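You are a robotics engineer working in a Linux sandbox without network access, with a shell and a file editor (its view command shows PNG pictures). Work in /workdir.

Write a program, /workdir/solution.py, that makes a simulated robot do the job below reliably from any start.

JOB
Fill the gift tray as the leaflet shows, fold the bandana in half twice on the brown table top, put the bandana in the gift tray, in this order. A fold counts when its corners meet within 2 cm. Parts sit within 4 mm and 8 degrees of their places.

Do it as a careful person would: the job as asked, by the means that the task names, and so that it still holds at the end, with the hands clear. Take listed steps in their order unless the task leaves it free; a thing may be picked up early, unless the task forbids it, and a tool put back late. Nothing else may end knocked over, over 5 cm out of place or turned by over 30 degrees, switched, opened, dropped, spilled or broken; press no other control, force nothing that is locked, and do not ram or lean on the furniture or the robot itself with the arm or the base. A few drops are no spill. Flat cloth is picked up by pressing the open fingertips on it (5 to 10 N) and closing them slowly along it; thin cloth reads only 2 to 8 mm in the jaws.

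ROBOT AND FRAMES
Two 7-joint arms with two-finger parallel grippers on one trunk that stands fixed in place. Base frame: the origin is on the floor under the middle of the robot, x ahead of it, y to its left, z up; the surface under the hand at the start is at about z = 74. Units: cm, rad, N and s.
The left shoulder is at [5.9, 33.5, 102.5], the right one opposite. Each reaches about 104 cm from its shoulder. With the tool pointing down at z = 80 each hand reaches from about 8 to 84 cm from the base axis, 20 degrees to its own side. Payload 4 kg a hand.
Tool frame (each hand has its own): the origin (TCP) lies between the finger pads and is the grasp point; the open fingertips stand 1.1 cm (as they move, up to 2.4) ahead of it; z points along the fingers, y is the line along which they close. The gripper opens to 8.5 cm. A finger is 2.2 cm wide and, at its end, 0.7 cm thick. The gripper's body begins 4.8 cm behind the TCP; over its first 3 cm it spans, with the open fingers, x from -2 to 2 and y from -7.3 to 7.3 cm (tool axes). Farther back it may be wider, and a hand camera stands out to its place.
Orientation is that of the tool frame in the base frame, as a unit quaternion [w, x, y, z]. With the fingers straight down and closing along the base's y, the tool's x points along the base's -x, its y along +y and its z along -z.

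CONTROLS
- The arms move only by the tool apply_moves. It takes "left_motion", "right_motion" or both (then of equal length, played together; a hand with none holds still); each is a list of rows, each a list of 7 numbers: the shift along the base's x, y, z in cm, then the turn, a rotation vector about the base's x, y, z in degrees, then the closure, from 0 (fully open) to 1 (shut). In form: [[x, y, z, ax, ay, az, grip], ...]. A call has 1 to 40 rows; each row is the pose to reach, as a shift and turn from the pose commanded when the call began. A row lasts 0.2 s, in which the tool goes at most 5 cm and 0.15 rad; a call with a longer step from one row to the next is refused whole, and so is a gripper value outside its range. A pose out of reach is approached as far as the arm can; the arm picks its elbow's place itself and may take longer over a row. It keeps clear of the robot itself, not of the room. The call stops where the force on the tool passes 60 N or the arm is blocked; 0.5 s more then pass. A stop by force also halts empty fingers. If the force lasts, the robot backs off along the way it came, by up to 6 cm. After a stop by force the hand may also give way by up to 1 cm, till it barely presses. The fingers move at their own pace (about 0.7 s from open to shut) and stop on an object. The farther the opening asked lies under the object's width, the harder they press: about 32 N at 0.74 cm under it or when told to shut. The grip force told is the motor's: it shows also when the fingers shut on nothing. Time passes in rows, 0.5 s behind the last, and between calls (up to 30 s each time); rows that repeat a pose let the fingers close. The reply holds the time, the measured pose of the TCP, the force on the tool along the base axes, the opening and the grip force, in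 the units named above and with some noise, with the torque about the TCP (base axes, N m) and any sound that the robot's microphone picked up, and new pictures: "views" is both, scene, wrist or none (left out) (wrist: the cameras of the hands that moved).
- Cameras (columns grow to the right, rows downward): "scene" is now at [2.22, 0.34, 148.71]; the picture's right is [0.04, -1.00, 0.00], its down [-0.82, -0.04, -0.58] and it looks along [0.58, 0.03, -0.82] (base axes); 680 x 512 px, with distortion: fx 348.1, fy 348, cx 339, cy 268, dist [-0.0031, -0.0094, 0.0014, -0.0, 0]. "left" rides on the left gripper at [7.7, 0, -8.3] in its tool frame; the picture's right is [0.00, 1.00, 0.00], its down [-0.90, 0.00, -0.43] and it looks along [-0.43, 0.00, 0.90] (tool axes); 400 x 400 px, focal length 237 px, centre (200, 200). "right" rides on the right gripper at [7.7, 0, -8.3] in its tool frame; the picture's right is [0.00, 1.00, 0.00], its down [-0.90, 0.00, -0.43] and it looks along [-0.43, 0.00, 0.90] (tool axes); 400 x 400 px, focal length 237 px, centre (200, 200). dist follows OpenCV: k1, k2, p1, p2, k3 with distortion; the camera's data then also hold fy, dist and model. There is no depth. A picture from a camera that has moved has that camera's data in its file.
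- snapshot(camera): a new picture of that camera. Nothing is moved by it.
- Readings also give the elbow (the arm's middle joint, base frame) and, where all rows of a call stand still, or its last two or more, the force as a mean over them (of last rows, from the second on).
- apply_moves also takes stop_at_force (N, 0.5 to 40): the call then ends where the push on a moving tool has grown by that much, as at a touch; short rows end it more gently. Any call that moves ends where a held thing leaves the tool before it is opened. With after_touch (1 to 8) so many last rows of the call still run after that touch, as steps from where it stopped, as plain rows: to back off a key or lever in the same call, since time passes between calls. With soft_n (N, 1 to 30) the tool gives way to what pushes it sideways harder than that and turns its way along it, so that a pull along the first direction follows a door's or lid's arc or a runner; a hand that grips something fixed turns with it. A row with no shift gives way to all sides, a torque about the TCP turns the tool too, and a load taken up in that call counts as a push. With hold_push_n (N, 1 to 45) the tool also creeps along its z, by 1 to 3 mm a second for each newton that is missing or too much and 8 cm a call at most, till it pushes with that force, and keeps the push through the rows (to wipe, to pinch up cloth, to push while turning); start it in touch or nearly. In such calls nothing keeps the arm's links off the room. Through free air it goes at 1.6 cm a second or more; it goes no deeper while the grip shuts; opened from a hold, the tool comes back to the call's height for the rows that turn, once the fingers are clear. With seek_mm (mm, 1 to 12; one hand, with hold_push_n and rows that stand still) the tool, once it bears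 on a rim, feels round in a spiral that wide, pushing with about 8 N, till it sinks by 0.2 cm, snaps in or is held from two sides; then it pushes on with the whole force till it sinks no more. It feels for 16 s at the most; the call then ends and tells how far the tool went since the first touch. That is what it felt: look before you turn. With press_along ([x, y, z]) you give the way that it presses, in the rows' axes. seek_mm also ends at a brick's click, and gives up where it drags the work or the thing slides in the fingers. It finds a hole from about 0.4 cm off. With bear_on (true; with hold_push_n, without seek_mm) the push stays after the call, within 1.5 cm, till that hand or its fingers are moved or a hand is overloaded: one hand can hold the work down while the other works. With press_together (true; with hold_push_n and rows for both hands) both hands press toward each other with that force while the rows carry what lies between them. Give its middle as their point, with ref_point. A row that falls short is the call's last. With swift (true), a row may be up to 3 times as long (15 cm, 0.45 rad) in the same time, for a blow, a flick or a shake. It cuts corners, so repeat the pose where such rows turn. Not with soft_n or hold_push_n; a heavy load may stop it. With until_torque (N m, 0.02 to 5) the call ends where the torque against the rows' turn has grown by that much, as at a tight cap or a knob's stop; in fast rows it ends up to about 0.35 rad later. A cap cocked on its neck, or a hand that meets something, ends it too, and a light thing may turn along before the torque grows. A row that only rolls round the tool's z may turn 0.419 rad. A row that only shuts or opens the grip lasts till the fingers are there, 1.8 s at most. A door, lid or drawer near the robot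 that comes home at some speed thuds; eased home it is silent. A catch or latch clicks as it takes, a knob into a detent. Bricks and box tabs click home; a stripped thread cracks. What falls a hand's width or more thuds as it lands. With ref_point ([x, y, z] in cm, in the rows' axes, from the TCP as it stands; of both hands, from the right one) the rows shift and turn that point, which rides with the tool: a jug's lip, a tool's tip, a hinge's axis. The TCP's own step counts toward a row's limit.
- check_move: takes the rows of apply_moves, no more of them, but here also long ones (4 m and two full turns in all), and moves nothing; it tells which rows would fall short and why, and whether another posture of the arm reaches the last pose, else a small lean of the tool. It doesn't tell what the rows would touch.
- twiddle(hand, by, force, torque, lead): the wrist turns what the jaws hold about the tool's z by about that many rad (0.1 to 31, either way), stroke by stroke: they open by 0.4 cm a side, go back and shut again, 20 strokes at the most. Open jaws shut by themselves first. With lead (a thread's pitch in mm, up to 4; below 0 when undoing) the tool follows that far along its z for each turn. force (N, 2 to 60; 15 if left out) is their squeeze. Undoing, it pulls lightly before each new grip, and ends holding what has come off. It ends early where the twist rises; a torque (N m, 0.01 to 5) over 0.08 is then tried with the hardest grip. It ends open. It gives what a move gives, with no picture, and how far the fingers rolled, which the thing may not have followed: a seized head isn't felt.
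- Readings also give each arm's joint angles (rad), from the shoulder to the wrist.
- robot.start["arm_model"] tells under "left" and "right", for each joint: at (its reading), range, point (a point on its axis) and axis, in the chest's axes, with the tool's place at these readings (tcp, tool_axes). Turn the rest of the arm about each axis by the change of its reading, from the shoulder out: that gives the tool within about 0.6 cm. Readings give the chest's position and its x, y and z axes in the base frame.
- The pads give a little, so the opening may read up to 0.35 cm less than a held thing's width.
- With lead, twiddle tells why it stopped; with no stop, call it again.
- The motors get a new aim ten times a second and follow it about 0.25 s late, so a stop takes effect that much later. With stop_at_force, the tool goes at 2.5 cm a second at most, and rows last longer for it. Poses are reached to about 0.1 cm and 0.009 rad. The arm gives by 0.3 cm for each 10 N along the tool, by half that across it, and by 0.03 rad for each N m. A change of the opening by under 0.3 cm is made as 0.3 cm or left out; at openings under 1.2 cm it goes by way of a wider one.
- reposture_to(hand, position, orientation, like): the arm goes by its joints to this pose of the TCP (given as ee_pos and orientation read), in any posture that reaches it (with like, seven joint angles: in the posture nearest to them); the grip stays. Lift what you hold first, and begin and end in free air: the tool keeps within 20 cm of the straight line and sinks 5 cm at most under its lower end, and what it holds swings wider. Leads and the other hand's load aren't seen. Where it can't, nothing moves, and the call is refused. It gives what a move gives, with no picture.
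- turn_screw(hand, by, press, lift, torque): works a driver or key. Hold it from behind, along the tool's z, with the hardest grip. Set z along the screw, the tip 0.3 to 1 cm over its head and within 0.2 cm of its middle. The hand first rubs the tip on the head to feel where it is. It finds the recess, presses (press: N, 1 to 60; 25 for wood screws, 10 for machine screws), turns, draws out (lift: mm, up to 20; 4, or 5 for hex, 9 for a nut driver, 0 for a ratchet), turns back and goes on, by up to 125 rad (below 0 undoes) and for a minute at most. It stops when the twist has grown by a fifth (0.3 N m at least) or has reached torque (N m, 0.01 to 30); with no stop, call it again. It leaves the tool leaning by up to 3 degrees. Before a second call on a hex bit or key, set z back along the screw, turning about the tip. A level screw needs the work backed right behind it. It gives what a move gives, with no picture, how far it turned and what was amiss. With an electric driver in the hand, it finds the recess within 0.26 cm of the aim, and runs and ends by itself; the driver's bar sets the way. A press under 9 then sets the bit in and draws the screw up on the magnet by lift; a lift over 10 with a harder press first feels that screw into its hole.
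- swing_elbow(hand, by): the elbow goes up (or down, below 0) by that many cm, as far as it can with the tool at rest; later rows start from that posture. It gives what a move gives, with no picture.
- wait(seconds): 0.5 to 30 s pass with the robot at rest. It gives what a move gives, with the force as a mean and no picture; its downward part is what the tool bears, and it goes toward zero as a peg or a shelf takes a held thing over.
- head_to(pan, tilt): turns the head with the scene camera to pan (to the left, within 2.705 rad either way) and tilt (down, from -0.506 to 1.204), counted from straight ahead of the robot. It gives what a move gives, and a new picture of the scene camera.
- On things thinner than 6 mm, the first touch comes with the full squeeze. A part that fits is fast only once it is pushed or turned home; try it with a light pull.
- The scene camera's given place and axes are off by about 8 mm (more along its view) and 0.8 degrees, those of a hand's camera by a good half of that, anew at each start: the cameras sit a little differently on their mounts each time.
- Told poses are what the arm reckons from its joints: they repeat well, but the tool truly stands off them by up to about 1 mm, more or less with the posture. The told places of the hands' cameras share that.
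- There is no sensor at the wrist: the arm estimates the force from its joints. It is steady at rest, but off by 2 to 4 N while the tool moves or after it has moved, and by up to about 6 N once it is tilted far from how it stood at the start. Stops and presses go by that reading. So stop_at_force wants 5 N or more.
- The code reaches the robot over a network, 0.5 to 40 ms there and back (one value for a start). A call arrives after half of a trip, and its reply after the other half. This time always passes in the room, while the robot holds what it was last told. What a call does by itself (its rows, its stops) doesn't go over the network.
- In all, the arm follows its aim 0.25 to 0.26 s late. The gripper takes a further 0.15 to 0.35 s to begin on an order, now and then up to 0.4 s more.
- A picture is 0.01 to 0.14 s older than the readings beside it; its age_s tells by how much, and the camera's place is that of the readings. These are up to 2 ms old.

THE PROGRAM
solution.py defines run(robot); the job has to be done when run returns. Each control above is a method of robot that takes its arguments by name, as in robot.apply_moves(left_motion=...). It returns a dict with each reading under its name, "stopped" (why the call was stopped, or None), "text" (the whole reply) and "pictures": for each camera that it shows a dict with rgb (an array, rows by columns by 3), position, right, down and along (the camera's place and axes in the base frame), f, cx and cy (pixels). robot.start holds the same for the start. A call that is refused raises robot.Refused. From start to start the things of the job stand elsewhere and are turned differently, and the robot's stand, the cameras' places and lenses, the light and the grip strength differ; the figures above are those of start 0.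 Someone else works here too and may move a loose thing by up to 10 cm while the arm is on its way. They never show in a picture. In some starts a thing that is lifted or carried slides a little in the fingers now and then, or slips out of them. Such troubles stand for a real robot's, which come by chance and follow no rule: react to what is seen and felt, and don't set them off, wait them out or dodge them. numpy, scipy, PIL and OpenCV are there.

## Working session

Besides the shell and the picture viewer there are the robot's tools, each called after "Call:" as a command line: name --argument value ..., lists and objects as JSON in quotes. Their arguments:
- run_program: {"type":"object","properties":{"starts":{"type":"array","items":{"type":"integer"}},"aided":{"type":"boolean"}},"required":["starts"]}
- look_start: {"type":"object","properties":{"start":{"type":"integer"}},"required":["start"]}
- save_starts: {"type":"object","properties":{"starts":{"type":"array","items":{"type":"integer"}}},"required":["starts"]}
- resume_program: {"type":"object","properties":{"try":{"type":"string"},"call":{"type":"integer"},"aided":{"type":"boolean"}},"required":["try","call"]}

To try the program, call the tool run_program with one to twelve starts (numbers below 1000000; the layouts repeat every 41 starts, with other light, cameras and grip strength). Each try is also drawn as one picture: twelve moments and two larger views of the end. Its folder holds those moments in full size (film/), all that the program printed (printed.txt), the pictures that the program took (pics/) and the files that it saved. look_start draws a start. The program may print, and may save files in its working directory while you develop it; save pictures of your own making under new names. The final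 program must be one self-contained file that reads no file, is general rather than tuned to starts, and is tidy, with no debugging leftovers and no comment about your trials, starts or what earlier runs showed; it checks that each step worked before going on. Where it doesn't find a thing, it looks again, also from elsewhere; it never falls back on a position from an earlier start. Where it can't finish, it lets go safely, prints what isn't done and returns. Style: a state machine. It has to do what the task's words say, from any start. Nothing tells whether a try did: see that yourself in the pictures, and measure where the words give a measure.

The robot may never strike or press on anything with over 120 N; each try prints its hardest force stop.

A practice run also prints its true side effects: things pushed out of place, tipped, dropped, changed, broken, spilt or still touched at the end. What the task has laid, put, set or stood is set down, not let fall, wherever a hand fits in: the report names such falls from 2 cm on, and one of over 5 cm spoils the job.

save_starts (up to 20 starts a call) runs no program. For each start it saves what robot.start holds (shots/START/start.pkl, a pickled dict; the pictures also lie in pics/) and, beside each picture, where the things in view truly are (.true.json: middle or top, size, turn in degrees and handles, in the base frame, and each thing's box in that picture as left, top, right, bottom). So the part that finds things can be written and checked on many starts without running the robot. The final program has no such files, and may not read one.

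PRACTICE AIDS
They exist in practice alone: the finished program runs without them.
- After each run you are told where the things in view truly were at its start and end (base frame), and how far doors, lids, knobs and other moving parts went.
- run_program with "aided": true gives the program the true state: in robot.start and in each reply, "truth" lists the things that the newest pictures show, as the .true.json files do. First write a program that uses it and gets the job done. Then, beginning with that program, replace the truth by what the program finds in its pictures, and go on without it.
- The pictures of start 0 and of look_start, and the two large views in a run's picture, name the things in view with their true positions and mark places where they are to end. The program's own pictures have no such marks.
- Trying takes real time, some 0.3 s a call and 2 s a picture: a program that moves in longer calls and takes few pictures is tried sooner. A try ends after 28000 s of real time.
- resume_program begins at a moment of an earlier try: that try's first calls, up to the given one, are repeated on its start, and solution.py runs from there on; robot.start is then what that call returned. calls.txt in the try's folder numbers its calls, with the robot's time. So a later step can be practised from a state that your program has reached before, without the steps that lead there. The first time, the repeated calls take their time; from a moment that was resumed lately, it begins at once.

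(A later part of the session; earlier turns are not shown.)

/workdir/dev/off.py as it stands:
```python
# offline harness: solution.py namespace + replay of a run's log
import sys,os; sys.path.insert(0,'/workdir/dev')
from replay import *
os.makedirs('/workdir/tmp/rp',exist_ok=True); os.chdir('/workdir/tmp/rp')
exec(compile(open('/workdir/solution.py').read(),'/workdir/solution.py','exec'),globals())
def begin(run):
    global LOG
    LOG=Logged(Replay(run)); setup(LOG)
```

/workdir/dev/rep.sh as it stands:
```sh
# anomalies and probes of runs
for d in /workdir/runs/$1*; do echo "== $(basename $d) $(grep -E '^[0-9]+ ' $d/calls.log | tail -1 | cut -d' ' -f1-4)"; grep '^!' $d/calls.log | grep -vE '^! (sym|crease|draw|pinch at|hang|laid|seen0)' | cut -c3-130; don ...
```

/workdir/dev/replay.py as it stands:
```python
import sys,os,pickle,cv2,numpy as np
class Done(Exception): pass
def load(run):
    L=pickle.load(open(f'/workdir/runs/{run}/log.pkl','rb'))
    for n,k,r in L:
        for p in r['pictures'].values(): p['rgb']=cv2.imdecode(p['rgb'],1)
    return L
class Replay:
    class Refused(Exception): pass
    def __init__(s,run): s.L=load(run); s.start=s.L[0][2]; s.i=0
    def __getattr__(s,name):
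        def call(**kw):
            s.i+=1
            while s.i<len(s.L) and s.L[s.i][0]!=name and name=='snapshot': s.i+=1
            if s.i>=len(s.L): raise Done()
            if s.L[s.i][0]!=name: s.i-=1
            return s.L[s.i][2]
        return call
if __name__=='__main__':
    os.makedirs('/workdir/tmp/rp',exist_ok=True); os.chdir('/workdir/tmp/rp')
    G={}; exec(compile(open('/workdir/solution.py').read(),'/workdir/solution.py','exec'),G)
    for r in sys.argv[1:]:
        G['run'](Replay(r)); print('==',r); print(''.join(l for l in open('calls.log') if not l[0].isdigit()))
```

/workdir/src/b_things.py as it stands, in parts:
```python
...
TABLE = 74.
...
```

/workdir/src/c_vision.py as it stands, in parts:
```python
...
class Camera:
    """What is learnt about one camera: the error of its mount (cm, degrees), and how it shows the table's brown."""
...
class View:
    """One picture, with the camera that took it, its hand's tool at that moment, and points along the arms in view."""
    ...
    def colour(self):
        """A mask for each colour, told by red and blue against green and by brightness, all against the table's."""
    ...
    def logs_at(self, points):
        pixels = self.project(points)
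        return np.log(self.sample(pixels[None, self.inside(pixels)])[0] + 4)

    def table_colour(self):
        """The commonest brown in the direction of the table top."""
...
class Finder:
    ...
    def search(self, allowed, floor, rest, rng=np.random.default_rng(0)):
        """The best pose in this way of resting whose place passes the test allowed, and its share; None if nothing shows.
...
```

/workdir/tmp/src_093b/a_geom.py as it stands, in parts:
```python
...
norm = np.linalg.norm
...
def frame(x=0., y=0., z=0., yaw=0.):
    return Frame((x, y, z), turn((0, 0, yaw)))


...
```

Call:
run_program --starts '[245,246,252,256,257,258,259,261,262,274,277,282]'

```text
start 245: the program ran to its end; ended at 491 s after 258 calls; force stops 0; side effects: none; picture: runs/132_start245/film.png
truly, at the start (base frame, cm): gift tray middle [51.9, -39.7, 75.5], turned -64.0 degrees; divider bar middle [66.2, -1.1, 75.8], turned -87.0 degrees; velvet insert middle [53.8, -5.4, 77.3], turned -93.0 degrees; yellow miniature middle [30.6, -17.4, 76.5], turned -138.0 degrees; green miniature middle [45.4, -2.4, 76.5], turned -166.0 degrees; blue miniature middle [63.0, -14.5, 76.5], turned -150.0 degrees; pink miniature middle [36.8, -16.6, 76.5], turned 63.0 degrees; hand cream pot middle [61.3, -5.8, 75.6], turned -41.0 degrees; gold scarf ring middle [46.8, -7.5, 74.7], turned 116.0 degrees; silver scarf ring middle [38.7, -1.8, 74.7], turned 39.0 degrees; bandana middle [50.9, 30.6, 74.2], its own corners [[31.0, 41.9, 74.2], [39.1, 11.2, 74.1], [70.8, 18.6, 74.3], [62.9, 50.7, 74.1]], 94% lying open; brown table top top [65.5, 2.0, 74.0], turned -90.0 degrees; gift tray top [48.5, -41.3, 74.4], turned -64.0 degrees; leaflet middle [82.9, -22.2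, 87.3], turned -85.0 degrees
truly, at the end (base frame, cm): gift tray middle [52.5, -39.9, 75.5], turned -64.0 degrees; divider bar middle [58.7, -37.0, 76.2], turned -64.0 degrees; velvet insert middle [62.5, -35.3, 77.7], turned -64.0 degrees; yellow miniature middle [59.0, -27.9, 79.1], turned 117.0 degrees; green miniature middle [60.3, -30.8, 79.1], turned 116.0 degrees; blue miniature middle [61.6, -33.5, 79.1], turned 116.0 degrees; pink miniature middle [63.0, -36.4, 79.1], turned -64.0 degrees; hand cream pot middle [64.6, -39.6, 78.2], turned -45.0 degrees; silver scarf ring middle [66.1, -42.9, 80.4], turned 11.0 degrees; bandana middle [49.0, -41.7, 74.8], its own corners [[52.8, -31.1, 74.7], [53.1, -31.2, 74.6], [53.4, -31.3, 74.5], [53.1, -31.1, 75.0]], 25% lying open; brown table top top [65.5, 2.0, 74.0], turned -90.0 degrees; gift tray top [49.1, -41.6, 74.4], turned -64.0 degrees
ok

start 246: the program ran to its end; ended at 454 s after 241 calls; force stops 0; side effects: none; picture: runs/132_start246/film.png
truly, at the start (base frame, cm): gift tray middle [55.1, -31.2, 75.5], turned 78.0 degrees; divider bar middle [66.0, -1.5, 75.8], turned -90.0 degrees; velvet insert middle [52.6, -9.9, 77.3], turned -174.0 degrees; yellow miniature middle [70.9, -9.4, 76.5], turned -170.0 degrees; green miniature middle [49.9, -1.0, 76.5], turned 21.0 degrees; blue miniature middle [43.3, -1.9, 76.5], turned 80.0 degrees; pink miniature middle [62.0, 2.0, 76.5], turned 62.0 degrees; hand cream pot middle [51.4, 8.2, 75.6], turned 172.0 degrees; gold scarf ring middle [35.7, -11.8, 74.7], turned -62.0 degrees; silver scarf ring middle [42.2, 9.1, 74.7], turned 12.0 degrees; bandana middle [56.4, 32.9, 74.2], its own corners [[38.9, 47.7,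 74.2], [41.2, 16.0, 74.1], [73.7, 17.4, 74.3], [71.9, 50.4, 74.1]], 94% lying open; brown table top top [70.5, 2.0, 74.0], turned -90.0 degrees; gift tray top [58.9, -32.0, 74.4], turned 78.0 degrees; leaflet middle [92.0, -16.1, 87.3], turned -101.0 degrees
truly, at the end (base frame, cm): gift tray middle [54.7, -31.5, 75.5], turned 78.0 degrees; divider bar middle [48.0, -30.2, 76.2], turned -102.0 degrees; velvet insert middle [44.0, -29.3, 77.7], turned 78.0 degrees; yellow miniature middle [42.2, -37.4, 79.1], turned -102.0 degrees; green miniature middle [42.9, -34.2, 79.1], turned 78.0 degrees; blue miniature middle [43.5, -31.2, 79.1], turned 78.0 degrees; pink miniature middle [44.2, -28.2, 79.1], turned 78.0 degrees; hand cream pot middle [44.9, -24.7, 78.2], turned 175.0 degrees; gold scarf ring middle [45.7, -21.1, 78.9], turned -49.0 degrees; silver scarf ring middle [45.7, -21.2, 80.4], turned 11.0 degrees; bandana middle [58.7, -32.5, 74.8], its own corners [[68.2, -26.3, 74.8], [68.1, -26.5, 74.7], [68.3, -26.4, 74.5], [68.3, -26.4, 75.0]], 25% lying open; brown table top top [70.5, 2.0, 74.0], turned -90.0 degrees; gift tray top [58.4, -32.3, 74.4], turned 78.0 degrees
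ok

start 252: the program ran to its end; ended at 493 s after 261 calls; force stops 0; side effects: none; picture: runs/132_start252/film.png
truly, at the start (base frame, cm): gift tray middle [46.6, -37.0, 75.5], turned -1.0 degrees; divider bar middle [63.5, -8.4, 75.8], turned -95.0 degrees; velvet insert middle [74.1, -13.0, 77.3], turned 92.0 degrees; yellow miniature middle [48.3, -6.3, 76.5], turned -13.0 degrees; green miniature middle [37.8, 6.6, 76.5], turned -37.0 degrees; blue miniature middle [56.2, -19.3, 76.5], turned 51.0 degrees; pink miniature middle [56.2, -8.5, 76.5], turned 29.0 degrees; hand cream pot middle [58.0, 2.3, 75.6], turned -145.0 degrees; gold scarf ring middle [66.6, -24.9, 74.7], turned 102.0 degrees; silver scarf ring middle [48.9, -13.6, 74.7], turned 138.0 degrees; bandana middle [55.3, 28.9, 74.2], its own corners [[36.1, 41.3, 74.2], [42.3, 10.2, 74.1], [74.4, 15.6, 74.3], [68.5, 48.1, 74.1]], 94% lying open; brown table top top [70.5, -3.0, 74.0], turned -90.0 degrees; gift tray top [46.6, -40.8, 74.4], turned -1.0 degrees; leaflet middle [90.9, -26.3, 87.3], turned -96.0 degrees
truly, at the end (base frame, cm): gift tray middle [46.9, -36.8, 75.5], turned 1.0 degrees; divider bar middle [46.8, -30.0, 76.2], turned -179.0 degrees; velvet insert middle [46.6, -26.1, 77.7], turned 1.0 degrees; yellow miniature middle [38.4, -26.2, 79.1], turned 1.0 degrees; green miniature middle [41.5, -26.1, 79.1], turned 1.0 degrees; blue miniature middle [44.6, -26.1, 79.1], turned 1.0 degrees; pink miniature middle [47.7, -26.1, 79.1], turned 1.0 degrees; hand cream pot middle [51.4, -26.0, 78.2], turned -153.0 degrees; gold scarf ring middle [54.9, -25.9, 78.9], turned 101.0 degrees; silver scarf ring middle [54.9, -26.0, 80.4], turned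 133.0 degrees; bandana middle [46.8, -40.8, 74.8], its own corners [[54.8, -48.7, 74.7], [54.7, -48.9, 74.7], [54.8, -48.9, 74.5], [54.7, -49.0, 75.0]], 26% lying open; brown table top top [70.5, -3.0, 74.0], turned -90.0 degrees; gift tray top [46.9, -40.6, 74.4], turned 1.0 degrees
ok

start 256: the program ran to its end; ended at 102 s after 91 calls; force stops 0; side effects: none; picture: runs/132_start256/film.png
truly, at the start (base frame, cm): gift tray middle [60.2, -48.2, 75.5], turned 161.0 degrees; divider bar middle [86.7, -22.6, 75.8], turned -109.0 degrees; velvet insert middle [69.5, -19.4, 77.3], turned -87.0 degrees; yellow miniature middle [58.5, -19.6, 76.5], turned -17.0 degrees; green miniature middle [54.6, 0.8, 76.5], turned 80.0 degrees; blue miniature middle [50.6, -10.2, 76.5], turned -160.0 degrees; pink miniature middle [68.7, -5.0, 76.5], turned -153.0 degrees; hand cream pot middle [49.4, -4.7, 75.6], turned 12.0 degrees; gold scarf ring middle [62.9, -1.9, 74.7], turned -7.0 degrees; silver scarf ring middle [50.3, -18.7, 74.7], turned -49.0 degrees; bandana middle [67.7, 30.0, 74.2], its own corners [[55.8, 49.5, 74.2], [47.8, 18.8, 74.1], [79.1, 9.7, 74.3], [87.9, 41.6, 74.1]], 94% lying open; brown table top top [80.5, -3.0, 74.0], turned -90.0 degrees; gift tray top [61.4, -44.6, 74.4], turned 161.0 degrees
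truly, at the end (base frame, cm): gift tray middle [60.2, -48.2, 75.5], turned 161.0 degrees; divider bar middle [86.7, -22.6, 75.8], turned -109.0 degrees; velvet insert middle [69.5, -19.4, 77.3], turned -87.0 degrees; yellow miniature middle [58.5, -19.6, 76.5], turned -17.0 degrees; green miniature middle [54.6, 0.8, 76.5], turned 80.0 degrees; blue miniature middle [50.6, -10.2, 76.5], turned -160.0 degrees; pink miniature middle [68.7, -5.0, 76.5], turned -153.0 degrees; hand cream pot middle [49.4, -4.7, 75.6], turned 12.0 degrees; gold scarf ring middle [62.9, -1.9, 74.7], turned -7.0 degrees; silver scarf ring middle [50.3, -18.7, 74.7], turned -49.0 degrees; bandana middle [67.7, 30.0, 74.2], its own corners [[55.8, 49.5, 74.2], [47.8, 18.8, 74.1], [79.1, 9.7, 74.3], [87.9, 41.6, 74.1]], 94% lying open; brown table top top [80.5, -3.0, 74.0], turned -90.0 degrees; gift tray top [61.4, -44.6, 74.4], turned 161.0 degrees
ok
! GAVE UP seating the divider

start 257: the program ran to its end; ended at 475 s after 250 calls; force stops 0; side effects: none; picture: runs/132_start257/film.png
truly, at the start (base frame, cm): gift tray middle [58.6, -44.2, 75.5], turned -61.0 degrees; divider bar middle [65.1, -10.0, 75.8], turned -86.0 degrees; velvet insert middle [55.6, -6.0, 77.3], turned 97.0 degrees; yellow miniature middle [68.7, -24.0, 76.5], turned 97.0 degrees; green miniature middle [79.3, -19.1, 76.5], turned -86.0 degrees; blue miniature middle [74.6, -3.5, 76.5], turned 65.0 degrees; pink miniature middle [57.8, -19.4, 76.5], turned -52.0 degrees; hand cream pot middle [39.9, -0.8, 75.6], turned 108.0 degrees; gold scarf ring middle [42.2, -21.3, 74.7], turned 133.0 degrees; silver scarf ring middle [45.4, -6.6, 74.7], turned 120.0 degrees; bandana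 middle [58.1, 29.1, 74.2], its own corners [[44.5, 47.5, 74.2], [39.3, 16.2, 74.1], [71.3, 9.9, 74.3], [77.2, 42.4, 74.1]], 94% lying open; brown table top top [70.5, -3.0, 74.0], turned -90.0 degrees; gift tray top [55.3, -46.1, 74.4], turned -61.0 degrees
truly, at the end (base frame, cm): gift tray middle [59.2, -44.4, 75.5], turned -61.0 degrees; divider bar middle [65.1, -41.1, 76.2], turned -61.0 degrees; velvet insert middle [68.7, -39.2, 77.7], turned -61.0 degrees; yellow miniature middle [64.7, -32.0, 79.1], turned 119.0 degrees; green miniature middle [66.2, -34.7, 79.1], turned 118.0 degrees; blue miniature middle [67.6, -37.4, 79.1], turned -61.0 degrees; pink miniature middle [69.1, -40.1, 79.1], turned -61.0 degrees; hand cream pot middle [71.0, -43.3, 78.2], turned 93.0 degrees; gold scarf ring middle [72.7, -46.5, 78.9], turned 132.0 degrees; silver scarf ring middle [72.8, -46.5, 80.4], turned 120.0 degrees; bandana middle [56.1, -46.2, 74.8], its own corners [[59.0, -35.4, 74.7], [59.4, -35.4, 74.7], [59.4, -35.2, 74.5], [59.3, -35.4, 75.0]], 26% lying open; brown table top top [70.5, -3.0, 74.0], turned -90.0 degrees; gift tray top [55.8, -46.2, 74.4], turned -61.0 degrees
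ok

start 258: the program ran to its end; ended at 467 s after 236 calls; force stops 0; side effects: none; picture: runs/132_start258/film.png
truly, at the start (base frame, cm): gift tray middle [58.2, -38.4, 75.5], turned -55.0 degrees; divider bar middle [66.6, 7.9, 75.8], turned -4.0 degrees; velvet insert middle [63.2, -6.1, 77.3], turned -95.0 degrees; yellow miniature middle [52.4, 2.4, 76.5], turned 43.0 degrees; green miniature middle [42.5, -13.6, 76.5], turned 114.0 degrees; blue miniature middle [56.8, -5.6, 76.5], turned -76.0 degrees; pink miniature middle [47.9, -15.7, 76.5], turned 86.0 degrees; hand cream pot middle [36.9, -21.2, 75.6], turned -180.0 degrees; gold scarf ring middle [72.7, -0.2, 74.7], turned 18.0 degrees; silver scarf ring middle [51.0, -9.3, 74.7], turned 144.0 degrees; bandana middle [55.0, 29.0, 74.2], its own corners [[37.5, 43.7, 74.2], [39.8, 12.0, 74.1], [72.3, 13.4, 74.3], [70.4, 46.4, 74.1]], 94% lying open; brown table top top [70.5, 2.0, 74.0], turned -90.0 degrees; gift tray top [55.1, -40.6, 74.4], turned -55.0 degrees
truly, at the end (base frame, cm): gift tray middle [58.9, -38.6, 75.5], turned -56.0 degrees; divider bar middle [64.6, -34.8, 76.2], turned 125.0 degrees; velvet insert middle [68.0, -32.7, 77.7], turned -56.0 degrees; yellow miniature middle [63.4, -25.9, 79.1], turned -55.0 degrees; green miniature middle [65.1, -28.5, 79.1], turned 124.0 degrees; blue miniature middle [66.8, -31.0, 79.1], turned -56.0 degrees; pink miniature middle [68.6, -33.7, 79.1], turned -56.0 degrees; hand cream pot middle [70.6, -36.5, 78.2], turned 177.0 degrees; gold scarf ring middle [72.7, -39.6, 78.9], turned -26.0 degrees; silver scarf ring middle [72.7, -39.7, 80.4], turned 139.0 degrees; bandana middle [55.8, -41.0, 74.8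], its own corners [[57.5, -29.9, 74.7], [57.7, -30.0, 74.7], [57.8, -29.9, 74.5], [57.7, -29.8, 75.0]], 26% lying open; brown table top top [70.5, 2.0, 74.0], turned -90.0 degrees; gift tray top [55.8, -40.8, 74.4], turned -56.0 degrees
ok

start 259: the program ran to its end; ended at 515 s after 271 calls; force stops 0; side effects: none; picture: runs/132_start259/film.png
truly, at the start (base frame, cm): gift tray middle [52.8, -39.3, 75.5], turned 172.0 degrees; divider bar middle [66.8, -4.4, 75.8], turned 88.0 degrees; velvet insert middle [56.2, -6.6, 77.3], turned -103.0 degrees; yellow miniature middle [74.1, -0.2, 76.5], turned -115.0 degrees; green miniature middle [44.3, -15.6, 76.5], turned 98.0 degrees; blue miniature middle [48.0, -4.0, 76.5], turned 85.0 degrees; pink miniature middle [44.5, -3.1, 76.5], turned 104.0 degrees; hand cream pot middle [40.3, -9.4, 75.6], turned 91.0 degrees; gold scarf ring middle [45.8, 7.8, 74.7], turned -34.0 degrees; silver scarf ring middle [69.3, 10.1, 74.7], turned -92.0 degrees; bandana middle [58.0, 31.6, 74.2], its own corners [[39.5, 45.1, 74.2], [43.9, 13.6, 74.1], [76.3, 17.2, 74.3], [72.2, 50.0, 74.1]], 94% lying open; brown table top top [70.5, 2.0, 74.0], turned -90.0 degrees; gift tray top [53.3, -35.6, 74.4], turned 172.0 degrees; leaflet middle [85.4, -32.7, 87.3], turned -101.0 degrees
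truly, at the end (base frame, cm): gift tray middle [53.1, -40.0, 75.5], turned 172.0 degrees; divider bar middle [52.2, -46.7, 76.2], turned 172.0 degrees; velvet insert middle [51.5, -50.7, 77.7], turned 173.0 degrees; yellow miniature middle [59.6, -51.7, 79.1], turned 173.0 degrees; green miniature middle [56.5, -51.4, 79.1], turned -7.0 degrees; blue miniature middle [53.5, -50.9, 79.1], turned -7.0 degrees; pink miniature middle [50.4, -50.6, 79.1], turned -7.0 degrees; hand cream pot middle [46.8, -50.1, 78.2], turned 84.0 degrees; gold scarf ring middle [43.2, -49.6, 78.9], turned -35.0 degrees; silver scarf ring middle [43.1, -49.7, 80.4], turned -90.0 degrees; bandana middle [53.6, -36.0, 74.9], its own corners [[62.2, -28.9, 74.7], [62.5, -29.1, 74.7], [62.7, -29.1, 74.5], [62.3, -28.9, 75.0]], 25% lying open; brown table top top [70.5, 2.0, 74.0], turned -90.0 degrees; gift tray top [53.6, -36.2, 74.4], turned 172.0 degrees
ok

start 261: the program ran to its end; ended at 489 s after 254 calls; force stops 0; side effects: none; picture: runs/132_start261/film.png
truly, at the start (base frame, cm): gift tray middle [61.9, -49.1, 75.5], turned -25.0 degrees; divider bar middle [78.7, -11.7, 75.8], turned 97.0 degrees; velvet insert middle [63.2, -4.0, 77.3], turned -8.0 degrees; yellow miniature middle [38.7, -10.9, 76.5], turned -12.0 degrees; green miniature middle [63.2, -23.6, 76.5], turned -63.0 degrees; blue miniature middle [43.1, -0.3, 76.5], turned 13.0 degrees; pink miniature middle [57.7, -20.2, 76.5], turned 20.0 degrees; hand cream pot middle [46.1, -21.4, 75.6], turned -129.0 degrees; gold scarf ring middle [63.0, -12.7, 74.7], turned -47.0 degrees; silver scarf ring middle [52.6, -16.6, 74.7], turned -21.0 degrees; bandana middle [54.1, 26.2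, 74.2], its own corners [[36.8, 41.2, 74.2], [38.6, 9.5, 74.1], [71.1, 10.3, 74.3], [69.9, 43.3, 74.1]], 93% lying open; brown table top top [70.5, -8.0, 74.0], turned -90.0 degrees; gift tray top [60.3, -52.5, 74.4], turned -25.0 degrees
truly, at the end (base frame, cm): gift tray middle [62.4, -49.2, 75.5], turned -26.0 degrees; divider bar middle [65.3, -43.1, 76.2], turned 154.0 degrees; velvet insert middle [67.2, -39.3, 77.7], turned -26.0 degrees; yellow miniature middle [59.7, -35.8, 79.1], turned -25.0 degrees; green miniature middle [62.5, -37.2, 79.1], turned -26.0 degrees; blue miniature middle [65.3, -38.4, 79.1], turned -26.0 degrees; pink miniature middle [68.2, -39.7, 79.1], turned -26.0 degrees; hand cream pot middle [71.5, -41.3, 78.2], turned -127.0 degrees; silver scarf ring middle [74.7, -43.0, 80.4], turned -18.0 degrees; bandana middle [60.7, -52.5, 74.9], its own corners [[57.0, -41.8, 74.8], [56.8, -42.1, 74.6], [57.0, -41.9, 74.5], [57.0, -41.6, 75.0]], 25% lying open; brown table top top [70.5, -8.0, 74.0], turned -90.0 degrees; gift tray top [60.7, -52.6, 74.4], turned -26.0 degrees
ok

start 262: the program ran to its end; ended at 493 s after 257 calls; force stops 0; side effects: none; picture: runs/132_start262/film.png
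truly, at the start (base frame, cm): gift tray middle [68.5, -52.2, 75.5], turned 162.0 degrees; divider bar middle [79.5, -14.0, 75.8], turned 94.0 degrees; velvet insert middle [66.1, -21.8, 77.3], turned -92.0 degrees; yellow miniature middle [70.1, -3.1, 76.5], turned 1.0 degrees; green miniature middle [49.0, -12.9, 76.5], turned -26.0 degrees; blue miniature middle [57.0, -7.7, 76.5], turned 171.0 degrees; pink miniature middle [71.5, -6.9, 76.5], turned 145.0 degrees; hand cream pot middle [57.4, -30.4, 75.6], turned 122.0 degrees; gold scarf ring middle [54.9, -13.9, 74.7], turned -158.0 degrees; silver scarf ring middle [55.7, -22.6, 74.7], turned -134.0 degrees; bandana middle [63.6, 16.2, 74.2], its own corners [[47.9, 32.8, 74.2], [46.5, 1.1, 74.1], [79.0, -1.3, 74.3], [80.9, 31.8, 74.1]], 94% lying open; brown table top top [80.5, -13.0, 74.0], turned -90.0 degrees; gift tray top [69.7, -48.6, 74.4], turned 162.0 degrees
truly, at the end (base frame, cm): gift tray middle [68.3, -52.1, 75.5], turned 162.0 degrees; divider bar middle [66.1, -58.6, 76.2], turned 162.0 degrees; velvet insert middle [64.6, -62.5, 77.7], turned 162.0 degrees; yellow miniature middle [72.4, -65.1, 79.1], turned -19.0 degrees; green miniature middle [69.4, -64.1, 79.1], turned -19.0 degrees; blue miniature middle [66.5, -63.1, 79.1], turned 162.0 degrees; pink miniature middle [63.6, -62.2, 79.1], turned 161.0 degrees; hand cream pot middle [60.1, -60.9, 78.2], turned 122.0 degrees; gold scarf ring middle [56.7, -59.8, 78.9], turned -150.0 degrees; silver scarf ring middle [56.6, -59.9, 80.4], turned -141.0 degrees; bandana middle [69.9, -48.2, 74.8], its own corners [[80.1, -43.3, 74.8], [80.1, -43.4, 74.7], [80.2, -43.4, 74.5], [80.2, -43.4, 75.0]], 25% lying open; brown table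 top top [80.5, -13.0, 74.0], turned -90.0 degrees; gift tray top [69.5, -48.5, 74.4], turned 162.0 degrees
ok

start 274: the program ran to its end; ended at 496 s after 266 calls; force stops 0; side effects: none; picture: runs/132_start274/film.png
truly, at the start (base frame, cm): gift tray middle [60.9, -59.2, 75.5], turned 15.0 degrees; divider bar middle [65.5, -20.8, 75.8], turned -94.0 degrees; velvet insert middle [57.9, -20.5, 77.3], turned -85.0 degrees; yellow miniature middle [71.7, -23.2, 76.5], turned -43.0 degrees; green miniature middle [72.9, -16.8, 76.5], turned -63.0 degrees; blue miniature middle [41.6, -27.0, 76.5], turned 179.0 degrees; pink miniature middle [71.8, -34.0, 76.5], turned 1.0 degrees; hand cream pot middle [56.0, -34.9, 75.6], turned -75.0 degrees; gold scarf ring middle [44.1, -21.5, 74.7], turned 140.0 degrees; silver scarf ring middle [50.2, -25.8, 74.7], turned 91.0 degrees; bandana middle [54.0, 12.1, 74.2], its own corners [[36.5, 26.8, 74.2], [38.8, -4.9, 74.1], [71.3, -3.5, 74.3], [69.5, 29.5, 74.1]], 94% lying open; brown table top top [70.5, -18.0, 74.0], turned -90.0 degrees; gift tray top [61.9, -62.8, 74.4], turned 15.0 degrees
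truly, at the end (base frame, cm): gift tray middle [61.2, -58.7, 75.5], turned 15.0 degrees; divider bar middle [59.5, -52.1, 76.2], turned -165.0 degrees; velvet insert middle [58.4, -48.2, 77.7], turned 14.0 degrees; yellow miniature middle [50.5, -50.2, 79.1], turned 13.0 degrees; green miniature middle [53.5, -49.4, 79.1], turned 14.0 degrees; blue miniature middle [56.5, -48.7, 79.1], turned -166.0 degrees; pink miniature middle [59.6, -48.0, 79.1], turned 15.0 degrees; hand cream pot middle [63.0, -47.0, 78.2], turned -74.0 degrees; gold scarf ring middle [66.6, -46.2, 78.9], turned 148.0 degrees; silver scarf ring middle [66.5, -46.1, 80.4], turned 83.0 degrees; bandana middle [62.4, -62.7, 74.8], its own corners [[72.3, -68.2, 74.8], [72.1, -68.4, 74.7], [72.2, -68.4, 74.5], [72.3, -68.4, 75.0]], 25% lying open; brown table top top [70.5, -18.0, 74.0], turned -90.0 degrees; gift tray top [62.2, -62.3, 74.4], turned 15.0 degrees
ok

start 277: the program ran to its end; ended at 446 s after 237 calls; force stops 0; side effects: none; picture: runs/132_start277/film.png
truly, at the start (base frame, cm): gift tray middle [54.8, -30.1, 75.5], turned 80.0 degrees; divider bar middle [60.9, 9.6, 75.8], turned 6.0 degrees; velvet insert middle [54.7, -5.2, 77.3], turned -64.0 degrees; yellow miniature middle [42.1, 5.0, 76.5], turned 114.0 degrees; green miniature middle [42.1, -5.1, 76.5], turned -166.0 degrees; blue miniature middle [35.1, -20.9, 76.5], turned 39.0 degrees; pink miniature middle [36.2, 7.1, 76.5], turned 87.0 degrees; hand cream pot middle [70.7, -11.4, 75.6], turned 154.0 degrees; gold scarf ring middle [40.2, -9.8, 74.7], turned 111.0 degrees; silver scarf ring middle [41.4, -0.2, 74.7], turned -27.0 degrees; bandana middle [50.0, 29.0, 74.2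], its own corners [[32.5, 43.7, 74.2], [34.8, 12.0, 74.1], [67.3, 13.4, 74.3], [65.4, 46.4, 74.1]], 94% lying open; brown table top top [65.5, 2.0, 74.0], turned -90.0 degrees; gift tray top [58.5, -30.8, 74.4], turned 80.0 degrees
truly, at the end (base frame, cm): gift tray middle [54.5, -29.7, 75.5], turned 79.0 degrees; divider bar middle [47.8, -28.4, 76.2], turned 80.0 degrees; velvet insert middle [43.7, -27.7, 77.7], turned 79.0 degrees; yellow miniature middle [42.1, -35.7, 79.1], turned 79.0 degrees; green miniature middle [42.8, -32.7, 79.1], turned -101.0 degrees; blue miniature middle [43.3, -29.7, 79.1], turned 79.0 degrees; pink miniature middle [43.9, -26.7, 79.1], turned 79.0 degrees; hand cream pot middle [44.7, -23.1, 78.2], turned 154.0 degrees; gold scarf ring middle [45.2, -19.6, 78.9], turned 109.0 degrees; silver scarf ring middle [45.3, -19.4, 80.4], turned -24.0 degrees; bandana middle [58.5, -30.6, 74.8], its own corners [[67.3, -23.8, 74.8], [67.8, -24.0, 74.7], [68.0, -24.0, 74.5], [67.5, -23.8, 75.0]], 26% lying open; brown table top top [65.5, 2.0, 74.0], turned -90.0 degrees; gift tray top [58.2, -30.4, 74.4], turned 79.0 degrees
ok

start 282: the program ran to its end; ended at 532 s after 283 calls; force stops 0; side effects: none; picture: runs/132_start282/film.png
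truly, at the start (base frame, cm): gift tray middle [56.1, -38.6, 75.5], turned -1.0 degrees; divider bar middle [61.5, -10.0, 75.8], turned -90.0 degrees; velvet insert middle [55.7, -10.3, 77.3], turned -94.0 degrees; yellow miniature middle [37.4, -16.6, 76.5], turned -121.0 degrees; green miniature middle [30.4, 4.7, 76.5], turned -143.0 degrees; blue miniature middle [47.6, -8.6, 76.5], turned 64.0 degrees; pink miniature middle [61.3, 4.4, 76.5], turned 144.0 degrees; hand cream pot middle [43.8, -14.4, 75.6], turned -72.0 degrees; gold scarf ring middle [69.2, -15.6, 74.7], turned -149.0 degrees; silver scarf ring middle [38.4, 4.5, 74.7], turned 27.0 degrees; bandana middle [50.6, 25.9, 74.2], its own corners [[34.6, 42.2, 74.2], [33.8, 10.5, 74.1], [66.3, 8.7, 74.3], [67.7, 41.7, 74.1]], 94% lying open; brown table top top [65.5, -3.0, 74.0], turned -90.0 degrees; gift tray top [56.0, -42.4, 74.4], turned -1.0 degrees; leaflet middle [87.3, -34.0, 87.3], turned -99.0 degrees
truly, at the end (base frame, cm): gift tray middle [56.8, -38.3, 75.5], turned -3.0 degrees; divider bar middle [57.2, -31.5, 76.2], turned -2.0 degrees; velvet insert middle [57.3, -27.4, 77.7], turned -3.0 degrees; yellow miniature middle [49.1, -27.0, 79.1], turned 177.0 degrees; green miniature middle [52.2, -27.1, 79.1], turned 178.0 degrees; blue miniature middle [55.2, -27.3, 79.1], turned -3.0 degrees; pink miniature middle [58.3, -27.4, 79.1], turned 177.0 degrees; hand cream pot middle [62.0, -27.6, 78.2], turned -75.0 degrees; silver scarf ring middle [65.6, -27.7, 80.4], turned 21.0 degrees; bandana middle [56.7, -42.6, 74.8], its own corners [[48.2, -35.4, 74.8], [48.2, -35.0, 74.6], [48.3, -34.8, 74.5], [48.2, -35.2, 75.0]], 25% lying open; brown table top top [65.5, -3.0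, 74.0], turned -90.0 degrees; gift tray top [56.6, -42.1, 74.4], turned -3.0 degrees
ok
```

```bash
cd /workdir; ls runs/132_start256 runs/132_start256/pics | head -30; sh dev/rep.sh 132 | cut -c1-150; grep -v '^[0-9]' runs/132_start256/calls.log | head -90 | cut -c1-170
```

```text
runs/132_start256:
calls.log
calls.txt
film
film.png
log.pkl
pics
printed.txt
solution.py

runs/132_start256/pics:
000_left.json
000_left.png
000_right.json
000_right.png
000_scene.json
000_scene.png
005_scene.json
005_scene.png
006_scene.json
006_scene.png
007_scene.json
007_scene.png
008_scene.json
008_scene.png
009_scene.json
009_scene.png
010_scene.json
010_scene.png
015_scene.json
== 132_start245 258 repos t490.8 r1208
slid in hand insert [-0.13  0.01  0.63] 0.84
slid in hand green [-0.02  0.05  0.86] 0.9
slid in hand blue [0.27 0.12 0.  ] 0.72
slid in hand pink [-0.    0.09  0.51] 0.93
slid in hand pot [ 0.03 -0.01  0.3 ] 0.92
seat_part gold ring the right hand was stopped: stopped in row 4 (right hand): the held thing left the tool; t
== 132_start246 241 repos t453.8 r1217
== 132_start252 261 repos t493.0 r1247
slid in hand pot [0.02 0.01 1.11] 0.85
slid in hand silver ring [-0.01  0.04  0.83] 0.9
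slid [ 46.94 -36.64] -1 [ 46.94 -36.64] 74 [-0.1   0.13]
slid [ 47.12 -36.68] 73 [ 46.94 -36.64] -1 [-0.11  0.11]
== 132_start256 91 repos t102.0 r241
survey None the tray, its divider and insert, and the leaflet are not all to be seen
survey None the tray, its divider and insert, and the leaflet are not all to be seen
survey None the tray, its divider and insert, and the leaflet are not all to be seen
survey None the tray, its divider and insert, and the leaflet are not all to be seen
survey None the tray, its divider and insert, and the leaflet are not all to be seen
survey None the tray, its divider and insert, and the leaflet are not all to be seen
survey None the tray, its divider and insert, and the leaflet are not all to be seen
survey None the tray, its divider and insert, and the leaflet are not all to be seen
survey None the tray, its divider and insert, and the leaflet are not all to be seen
GAVE UP seating the divider
== 132_start257 250 repos t475.2 r1237
set down green [ 55. -11.  74.] 0.05
== 132_start258 236 repos t466.6 r1168
slid in hand insert [-0.11  0.08  0.39] 0.83
slid in hand pink [-0.    0.07  0.61] 0.85
== 132_start259 271 repos t514.6 r1318
slid in hand insert [ 0.14 -0.12  0.61] 0.87
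set down blue [ 58. -20.  74.] 0.03
seat_part pink the right hand was stopped: stopped in row 10 (right hand): the held thing left the tool; 
== 132_start261 254 repos t489.4 r1243
slid [ 62.42 -48.89] -25 [ 62.42 -48.89] -55 [-0.05 -0.36]
slid [ 61.82 -48.58] -52 [ 62.42 -48.89] -25 [ 0.22 -0.13]
== 132_start262 257 repos t492.9 r1205
slid [ 68.35 -52.04] 162 [ 62.44 -51.  ] 162 [0.05 0.32]
slid in hand pink [-0.06 -0.01  0.26] 0.97
slid [ 62.62 -51.63] 162 [ 68.35 -52.04] 162 [-0.16  0.03]
== 132_start274 266 repos t496.4 r1258
slid in hand yellow [ 0.05 -0.02  1.25] 0.78
slid [ 61.25 -58.69] 15 [ 61.25 -58.69] 75 [-0.23  0.03]
slid [ 61.47 -58.75] 74 [ 61.47 -58.75] 89 [-0.23  0.12]
slid [ 61.46 -58.68] 88 [ 61.25 -58.69] 15 [0.16 0.02]
== 132_start277 237 repos t445.9 r1171
== 132_start282 283 repos t532.1 r1265
rim pot 0 1.44
slid [ 56.65 -38.14] -2 [ 52.65 -38.14] -77 [ 0.47 -0.06]
slid [ 52.66 -38.24] -77 [ 56.65 -38.14] -2 [ 0. -0.]
STATE survey None 0
  found insert 0.84 285 0.74 [ 69.01 -18.12  74.  ] 94.0 [ 0. -0.  1.]
  found insert 0.84 376 0.98 [ 69.06 -18.34  74.  ] -87.7 [-0. -0.  1.]
  found insert 0.86 375 0.97 [ 69.58 -18.69  74.  ] -87.4 [-0. -0.  1.]
  found insert 0.86 285 0.73 [ 69.6  -18.65  74.  ] 93.5 [ 0. -0.  1.]
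  found insert 0.85 242 0.63 [ 68.44 -18.25  74.  ] 92.5 [-0. -0.  1.]
  found insert 0.85 356 0.93 [ 68.41 -18.13  74.  ] -87.7 [-0. -0.  1.]
survey: the tray, its divider and insert, and the leaflet are not all to be seen
! survey None the tray, its divider and insert, and the leaflet are not all to be seen
Traceback (most recent call last):
  File "solution.py", line 2255, in run
    state = self.give_up() if hopeless else state()
                                            ~~~~~^^
  File "solution.py", line 2268, in survey
    self.scene.survey(self.attempt)
    ~~~~~~~~~~~~~~~~~^^^^^^^^^^^^^^
  File "solution.py", line 1133, in survey
    overview = self.overview(large, attempt)
  File "solution.py", line 1107, in overview
    raise Trouble('the tray, its divider and insert, and the leaflet are not all to be seen')
<run_path>.Trouble: the tray, its divider and insert, and the leaflet are not all to be seen
STATE recover None 0
STATE survey None 1
  found insert 0.85 303 0.78 [ 69.61 -18.66  74.  ] 93.2 [ 0. -0.  1.]
  found insert 0.85 380 0.99 [ 69.57 -18.69  74.  ] -87.5 [-0. -0.  1.]
  found insert 0.84 347 0.9 [ 68.4  -18.13  74.  ] -87.7 [-0. -0.  1.]
  found insert 0.84 283 0.73 [ 68.43 -18.13  74.  ] 92.9 [ 0. -0.  1.]
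  found insert 0.85 264 0.68 [ 69.11 -18.47  74.  ] 92.4 [-0. -0.  1.]
  found insert 0.85 370 0.96 [ 69.08 -18.34  74.  ] -87.5 [-0. -0.  1.]
survey: the tray, its divider and insert, and the leaflet are not all to be seen
! survey None the tray, its divider and insert, and the leaflet are not all to be seen
Traceback (most recent call last):
  File "solution.py", line 2255, in run
    state = self.give_up() if hopeless else state()
                                            ~~~~~^^
  File "solution.py", line 2268, in survey
    self.scene.survey(self.attempt)
    ~~~~~~~~~~~~~~~~~^^^^^^^^^^^^^^
  File "solution.py", line 1133, in survey
    overview = self.overview(large, attempt)
  File "solution.py", line 1107, in overview
    raise Trouble('the tray, its divider and insert, and the leaflet are not all to be seen')
<run_path>.Trouble: the tray, its divider and insert, and the leaflet are not all to be seen
STATE recover None 1
STATE survey None 2
  found insert 0.85 349 0.91 [ 68.41 -18.14  74.  ] -87.7 [-0. -0.  1.]
  found insert 0.85 255 0.66 [ 68.43 -17.85  74.  ] 93.1 [ 0. -0.  1.]
  found insert 0.85 301 0.77 [ 69.11 -18.31  74.  ] 92.6 [ 0. -0.  1.]
  found insert 0.85 375 0.97 [ 69.07 -18.34  74.  ] -87.7 [-0. -0.  1.]
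  found insert 0.88 378 0.98 [ 69.59 -18.68  74.  ] -87.3 [-0. -0.  1.]
  found insert 0.88 299 0.77 [ 69.59 -18.6   74.  ] 93.1 [ 0. -0.  1.]
survey: the tray, its divider and insert, and the leaflet are not all to be seen
! survey None the tray, its divider and insert, and the leaflet are not all to be seen
Traceback (most recent call last):
  File "solution.py", line 2255, in run
    state = self.give_up() if hopeless else state()
                                            ~~~~~^^
  File "solution.py", line 2268, in survey
    self.scene.survey(self.attempt)
    ~~~~~~~~~~~~~~~~~^^^^^^^^^^^^^^
  File "solution.py", line 1133, in survey
    overview = self.overview(large, attempt)
  File "solution.py", line 1107, in overview
    raise Trouble('the tray, its divider and insert, and the leaflet are not all to be seen')
<run_path>.Trouble: the tray, its divider and insert, and the leaflet are not all to be seen
STATE recover None 2
STATE survey None 3
  found insert 0.86 374 0.97 [ 69.07 -18.34  74.  ] -87.5 [-0. -0.  1.]
  found insert 0.86 286 0.74 [ 69.09 -18.15  74.  ] 92.8 [ 0. -0.  1.]
  found insert 0.87 380 0.99 [ 69.59 -18.71  74.  ] -87.4 [-0. -0.  1.]
  found insert 0.87 296 0.76 [ 69.56 -18.64  74.  ] 93.1 [ 0. -0.  1.]
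  found divider 0.38 78 0.63 [ 67.44 -21.76  74.  ] 162.0 [-0.  0.  1.]
  found insert 0.85 248 0.64 [ 68.46 -17.82  74.  ] 92.7 [ 0. -0.  1.]
  found insert 0.85 348 0.91 [ 68.41 -18.14  74.  ] -87.9 [-0. -0.  1.]
survey: the tray, its divider and insert, and the leaflet are not all to be seen
! survey None the tray, its divider and insert, and the leaflet are not all to be seen
Traceback (most recent call last):
  File "solution.py", line 2255, in run
    state = self.give_up() if hopeless else state()
                                            ~~~~~^^
  File "solution.py", line 2268, in survey
    self.scene.survey(self.attempt)
    ~~~~~~~~~~~~~~~~~^^^^^^^^^^^^^^
  File "solution.py", line 1133, in survey
    overview = self.overview(large, attempt)
  File "solution.py", line 1107, in overview
    raise Trouble('the tray, its divider and insert, and the leaflet are not all to be seen')
<run_path>.Trouble: the tray, its divider and insert, and the leaflet are not all to be seen
STATE recover None 3
STATE survey None 4
```

```bash
cd /workdir && cat > tmp/v3.py <<'E'
exec(open('/workdir/dev/off.py').read())
run='132_start256'; L=load(run)
i=[i for i,(n,k,r) in enumerate(L) if n=='snapshot'][0]
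pic=L[i][2]['pictures']['scene']; v=View(pic,Camera())
im=np.asarray(pic['rgb']).copy(); m=im.copy(); m[v.colour['gold']]=(255,0,255); m[v.colour['brown']]=(0,0,0)
out=np.hstack([im[80:400,150:550],m[80:400,150:550]])
cv2.imwrite('/workdir/tmp/m.png',cv2.resize(out[...,::-1],None,fx=2,fy=2,interpolation=cv2.INTER_NEAREST))
d=frame(86.7,-22.6,74,-109)
for z,y in ((3.6,0),(1.8,-.6),(1.8,.6)):
    pts=d([(x,y,z) for x in np.linspace(-9,9,5)]); l=v.logs_at(pts)-v.camera.brown
    print(z,y,np.c_[l[:,0]-l[:,1],l[:,2]-l[:,1],l.mean(1)].round(2).tolist())
print(np.exp(v.camera.brown)-4)
E
python3 tmp/v3.py
```

```text
3.6 0 [[0.019999999552965164, -0.029999999329447746, -0.20999999344348907], [0.2199999988079071, -0.41999998688697815, -0.9599999785423279], [0.27000001072883606, -0.41999998688697815, -0.9100000262260437], [0.25999999046325684, -0.4699999988079071, -0.8399999737739563], [0.23999999463558197, -0.3100000023841858, -0.699999988079071]]
1.8 -0.6 [[0.20000000298023224, -0.5799999833106995, -0.7400000095367432], [0.1899999976158142, -0.5600000023841858, -0.6499999761581421], [0.18000000715255737, -0.550000011920929, -0.6600000262260437], [0.1899999976158142, -0.6000000238418579, -0.75], [0.18000000715255737, -0.4300000071525574, -0.6800000071525574]]
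1.8 0.6 [[0.10000000149011612, -0.3499999940395355, -0.25999999046325684], [0.10999999940395355, -0.36000001430511475, -0.28999999165534973], [0.11999999731779099, -0.3400000035762787, -0.3100000023841858], [0.10000000149011612, -0.38999998569488525, -0.3400000035762787], [0.11999999731779099, -0.28999999165534973, -0.3100000023841858]]
[198.03 155.16 113.12]
```

View /workdir/tmp/m.png

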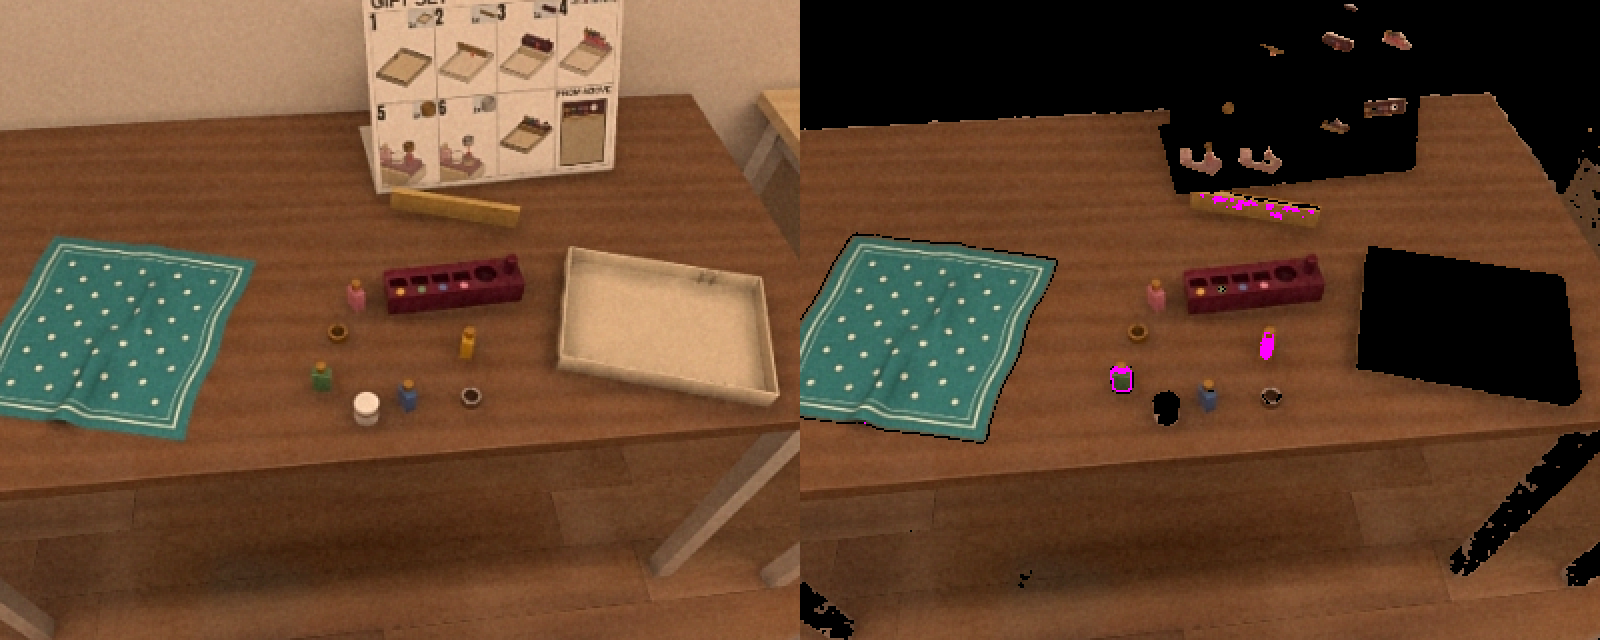

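```bash
cd /workdir && ls shots | sort -n | tr '\n' ' '; ls shots/0 shots/0/pics; grep -n "table_colour\|\.brown" src/*.py
```

```text
0 1 2 3 4 5 6 7 8 9 10 11 12 13 14 15 16 17 18 19 20 21 22 23 24 25 26 27 28 29 30 31 32 33 34 35 36 37 38 39 shots/0:
pics
start.pkl

shots/0/pics:
000_left.json
000_left.png
000_left.true.json
000_right.json
000_right.png
000_right.true.json
000_scene.json
000_scene.png
000_scene.true.json
src/c_vision.py:27:        self.mount, self.calibrated, self.brown = np.zeros(6), False, None
src/c_vision.py:48:        if self.camera.brown is None:
src/c_vision.py:49:            self.camera.brown = self.table_colour()
src/c_vision.py:50:        logs = np.log(self.rgb + 4) - self.camera.brown
src/c_vision.py:75:    def table_colour(self):
src/c_vision.py:88:        self.camera.brown = np.median(self.logs_at(tray_pose(floor)), 0) - (.58, .815, 1.)
```

Call:
save_starts --starts '[1000,1001,1002,1003,1004,1005,1006,1007,1008,1009,1010,1011,1012,1013,1014,1015,1016,1017,1018,1019]'

```text
shots/1000: start.pkl, pics/000_scene.true.json, pics/000_right.true.json, pics/000_left.true.json
shots/1001: start.pkl, pics/000_scene.true.json, pics/000_right.true.json, pics/000_left.true.json
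shots/1002: start.pkl, pics/000_scene.true.json, pics/000_right.true.json, pics/000_left.true.json
shots/1003: start.pkl, pics/000_scene.true.json, pics/000_right.true.json, pics/000_left.true.json
shots/1004: start.pkl, pics/000_scene.true.json, pics/000_right.true.json, pics/000_left.true.json
shots/1005: start.pkl, pics/000_scene.true.json, pics/000_right.true.json, pics/000_left.true.json
shots/1006: start.pkl, pics/000_scene.true.json, pics/000_right.true.json, pics/000_left.true.json
shots/1007: start.pkl, pics/000_scene.true.json, pics/000_right.true.json, pics/000_left.true.json
shots/1008: start.pkl, pics/000_scene.true.json, pics/000_right.true.json, pics/000_left.true.json
shots/1009: start.pkl, pics/000_scene.true.json, pics/000_right.true.json, pics/000_left.true.json
shots/1010: start.pkl, pics/000_scene.true.json, pics/000_right.true.json, pics/000_left.true.json
shots/1011: start.pkl, pics/000_scene.true.json, pics/000_right.true.json, pics/000_left.true.json
shots/1012: start.pkl, pics/000_scene.true.json, pics/000_right.true.json, pics/000_left.true.json
shots/1013: start.pkl, pics/000_scene.true.json, pics/000_right.true.json, pics/000_left.true.json
shots/1014: start.pkl, pics/000_scene.true.json, pics/000_right.true.json, pics/000_left.true.json
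shots/1015: start.pkl, pics/000_scene.true.json, pics/000_right.true.json, pics/000_left.true.json
shots/1016: start.pkl, pics/000_scene.true.json, pics/000_right.true.json, pics/000_left.true.json
shots/1017: start.pkl, pics/000_scene.true.json, pics/000_right.true.json, pics/000_left.true.json
shots/1018: start.pkl, pics/000_scene.true.json, pics/000_right.true.json, pics/000_left.true.json
shots/1019: start.pkl, pics/000_scene.true.json, pics/000_right.true.json, pics/000_left.true.json
```

```bash
cd /workdir && cat > tmp/v4.py <<'E'
exec(open('/workdir/dev/off.py').read())
import glob,json,re
def pic(f):
    j=json.load(open(f[:-4]+'.json')); j['rgb']=cv2.imread(f)[...,::-1]; return j
seen={}
for f in sorted(glob.glob('/workdir/runs/*/pics/00[4-5]_scene.png')): seen.setdefault(int(re.search(r'start(\d+)',f)[1]),f)
for f in sorted(glob.glob('/workdir/shots/10??/pics/000_scene.png')): seen.setdefault(int(f.split('/')[3]),f)
print(len(seen), json.load(open(list(seen.values())[0][:-4]+'.json')))
def new(v):
    found = v.logs_at(np.array(list(itertools.product(range(45, 90), range(-65, 45), [TABLE])), float))
    tint = found[:, [0, 2]] - found[:, [1]]; middle=np.median(tint,0)
    for width in (.13, .1, .1):
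        chosen = norm(tint - middle, axis=1) <= max(width, np.quantile(norm(tint - middle, axis=1), .05))
        middle = np.median(tint[chosen], 0)
    return np.median(found[chosen], 0), chosen.mean()
out=[]
for s,f in sorted(seen.items()):
    try: v=View(pic(f),Camera())
    except Exception as e: print(f,e); continue
    a=v.table_colour(); b,sh=new(v); out.append((s,*(b[[0,2]]-b[1]),b.mean(),sh,*(b-a)))
out=np.array(out); print(out[:,1:5].min(0),out[:,1:5].max(0),out[:,1:5].mean(0),out[:,1:5].std(0))
print(out[np.abs(out[:,5:]).max(1)>.03]); print(out[np.argsort(-out[:,1]+out[:,2])[:8]])
E
python3 tmp/v4.py
```

```text
87 {'position': [2.25, -0.79, 148.76], 'right': [-0.1009, -0.9949, 0.0], 'down': [-0.809, 0.082, -0.5821], 'along': [0.5791, -0.0587, -0.8131], 'f': 325.6, 'cx': 339.0, 'cy': 268.0, 'fy': 325.5, 'dist': [-0.0031, -0.0094, 0.0014, -0.0, 0], 'model': 'radial', 'age_s': 0.044}
[ 0.05 -0.52  3.84  0.17] [ 0.49 -0.11  5.26  0.59] [ 0.33 -0.38  4.51  0.5 ] [0.07 0.07 0.21 0.08]
[[   1.      0.38   -0.46    4.55    0.44   -0.02   -0.02   -0.03]
 [   8.      0.13   -0.21    5.26    0.19    0.47    0.71    0.9 ]
 [  11.      0.4    -0.42    4.52    0.5    -0.02   -0.02   -0.03]
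 [  14.      0.35   -0.44    4.34    0.54    0.05    0.05    0.05]
 [  16.      0.33   -0.39    4.53    0.52    0.03    0.03    0.03]
 [  55.      0.32   -0.36    4.63    0.53    0.05    0.05    0.06]
 [  57.      0.31   -0.36    4.59    0.51    0.04    0.03    0.03]
 [  66.      0.34   -0.36    4.36    0.5     0.04    0.05    0.05]
 [ 111.      0.27   -0.34    4.72    0.53    0.03    0.03    0.03]
 [ 213.      0.32   -0.39    4.48    0.44   -0.02   -0.03   -0.04]
 [ 219.      0.42   -0.44    4.57    0.56    0.04    0.05    0.05]
 [ 230.      0.35   -0.43    4.55    0.51    0.04    0.03    0.02]
 [ 256.      0.49   -0.52    4.3     0.55   -0.51   -0.76   -0.97]
 [1003.      0.33   -0.37    4.6     0.44   -0.03   -0.03   -0.04]
 [1006.      0.09   -0.19    5.23    0.2     0.43    0.67    0.88]
 [1007.      0.1    -0.18    5.13    0.17    0.42    0.65    0.84]
 [1009.      0.33   -0.34    4.56    0.46    0.04    0.04    0.04]
 [1012.      0.39   -0.4     4.44    0.44   -0.02   -0.02   -0.03]
 [1014.      0.1    -0.17    5.08    0.21    0.47    0.71    0.93]
 [1018.      0.05   -0.11    5.21    0.23    0.46    0.71    0.93]]
[[ 256.      0.49   -0.52    4.3     0.55   -0.51   -0.76   -0.97]
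 [  47.      0.4    -0.48    3.84    0.54   -0.01   -0.01   -0.02]
 [ 259.      0.4    -0.47    4.3     0.44   -0.02   -0.02   -0.03]
 [ 219.      0.42   -0.44    4.57    0.56    0.04    0.05    0.05]
 [1019.      0.4    -0.45    4.39    0.44   -0.01   -0.01   -0.01]
 [   1.      0.38   -0.46    4.55    0.44   -0.02   -0.02   -0.03]
 [ 229.      0.39   -0.44    4.41    0.55    0.03    0.03    0.02]
 [ 241.      0.36   -0.47    4.29    0.49   -0.01   -0.01   -0.02]]
```

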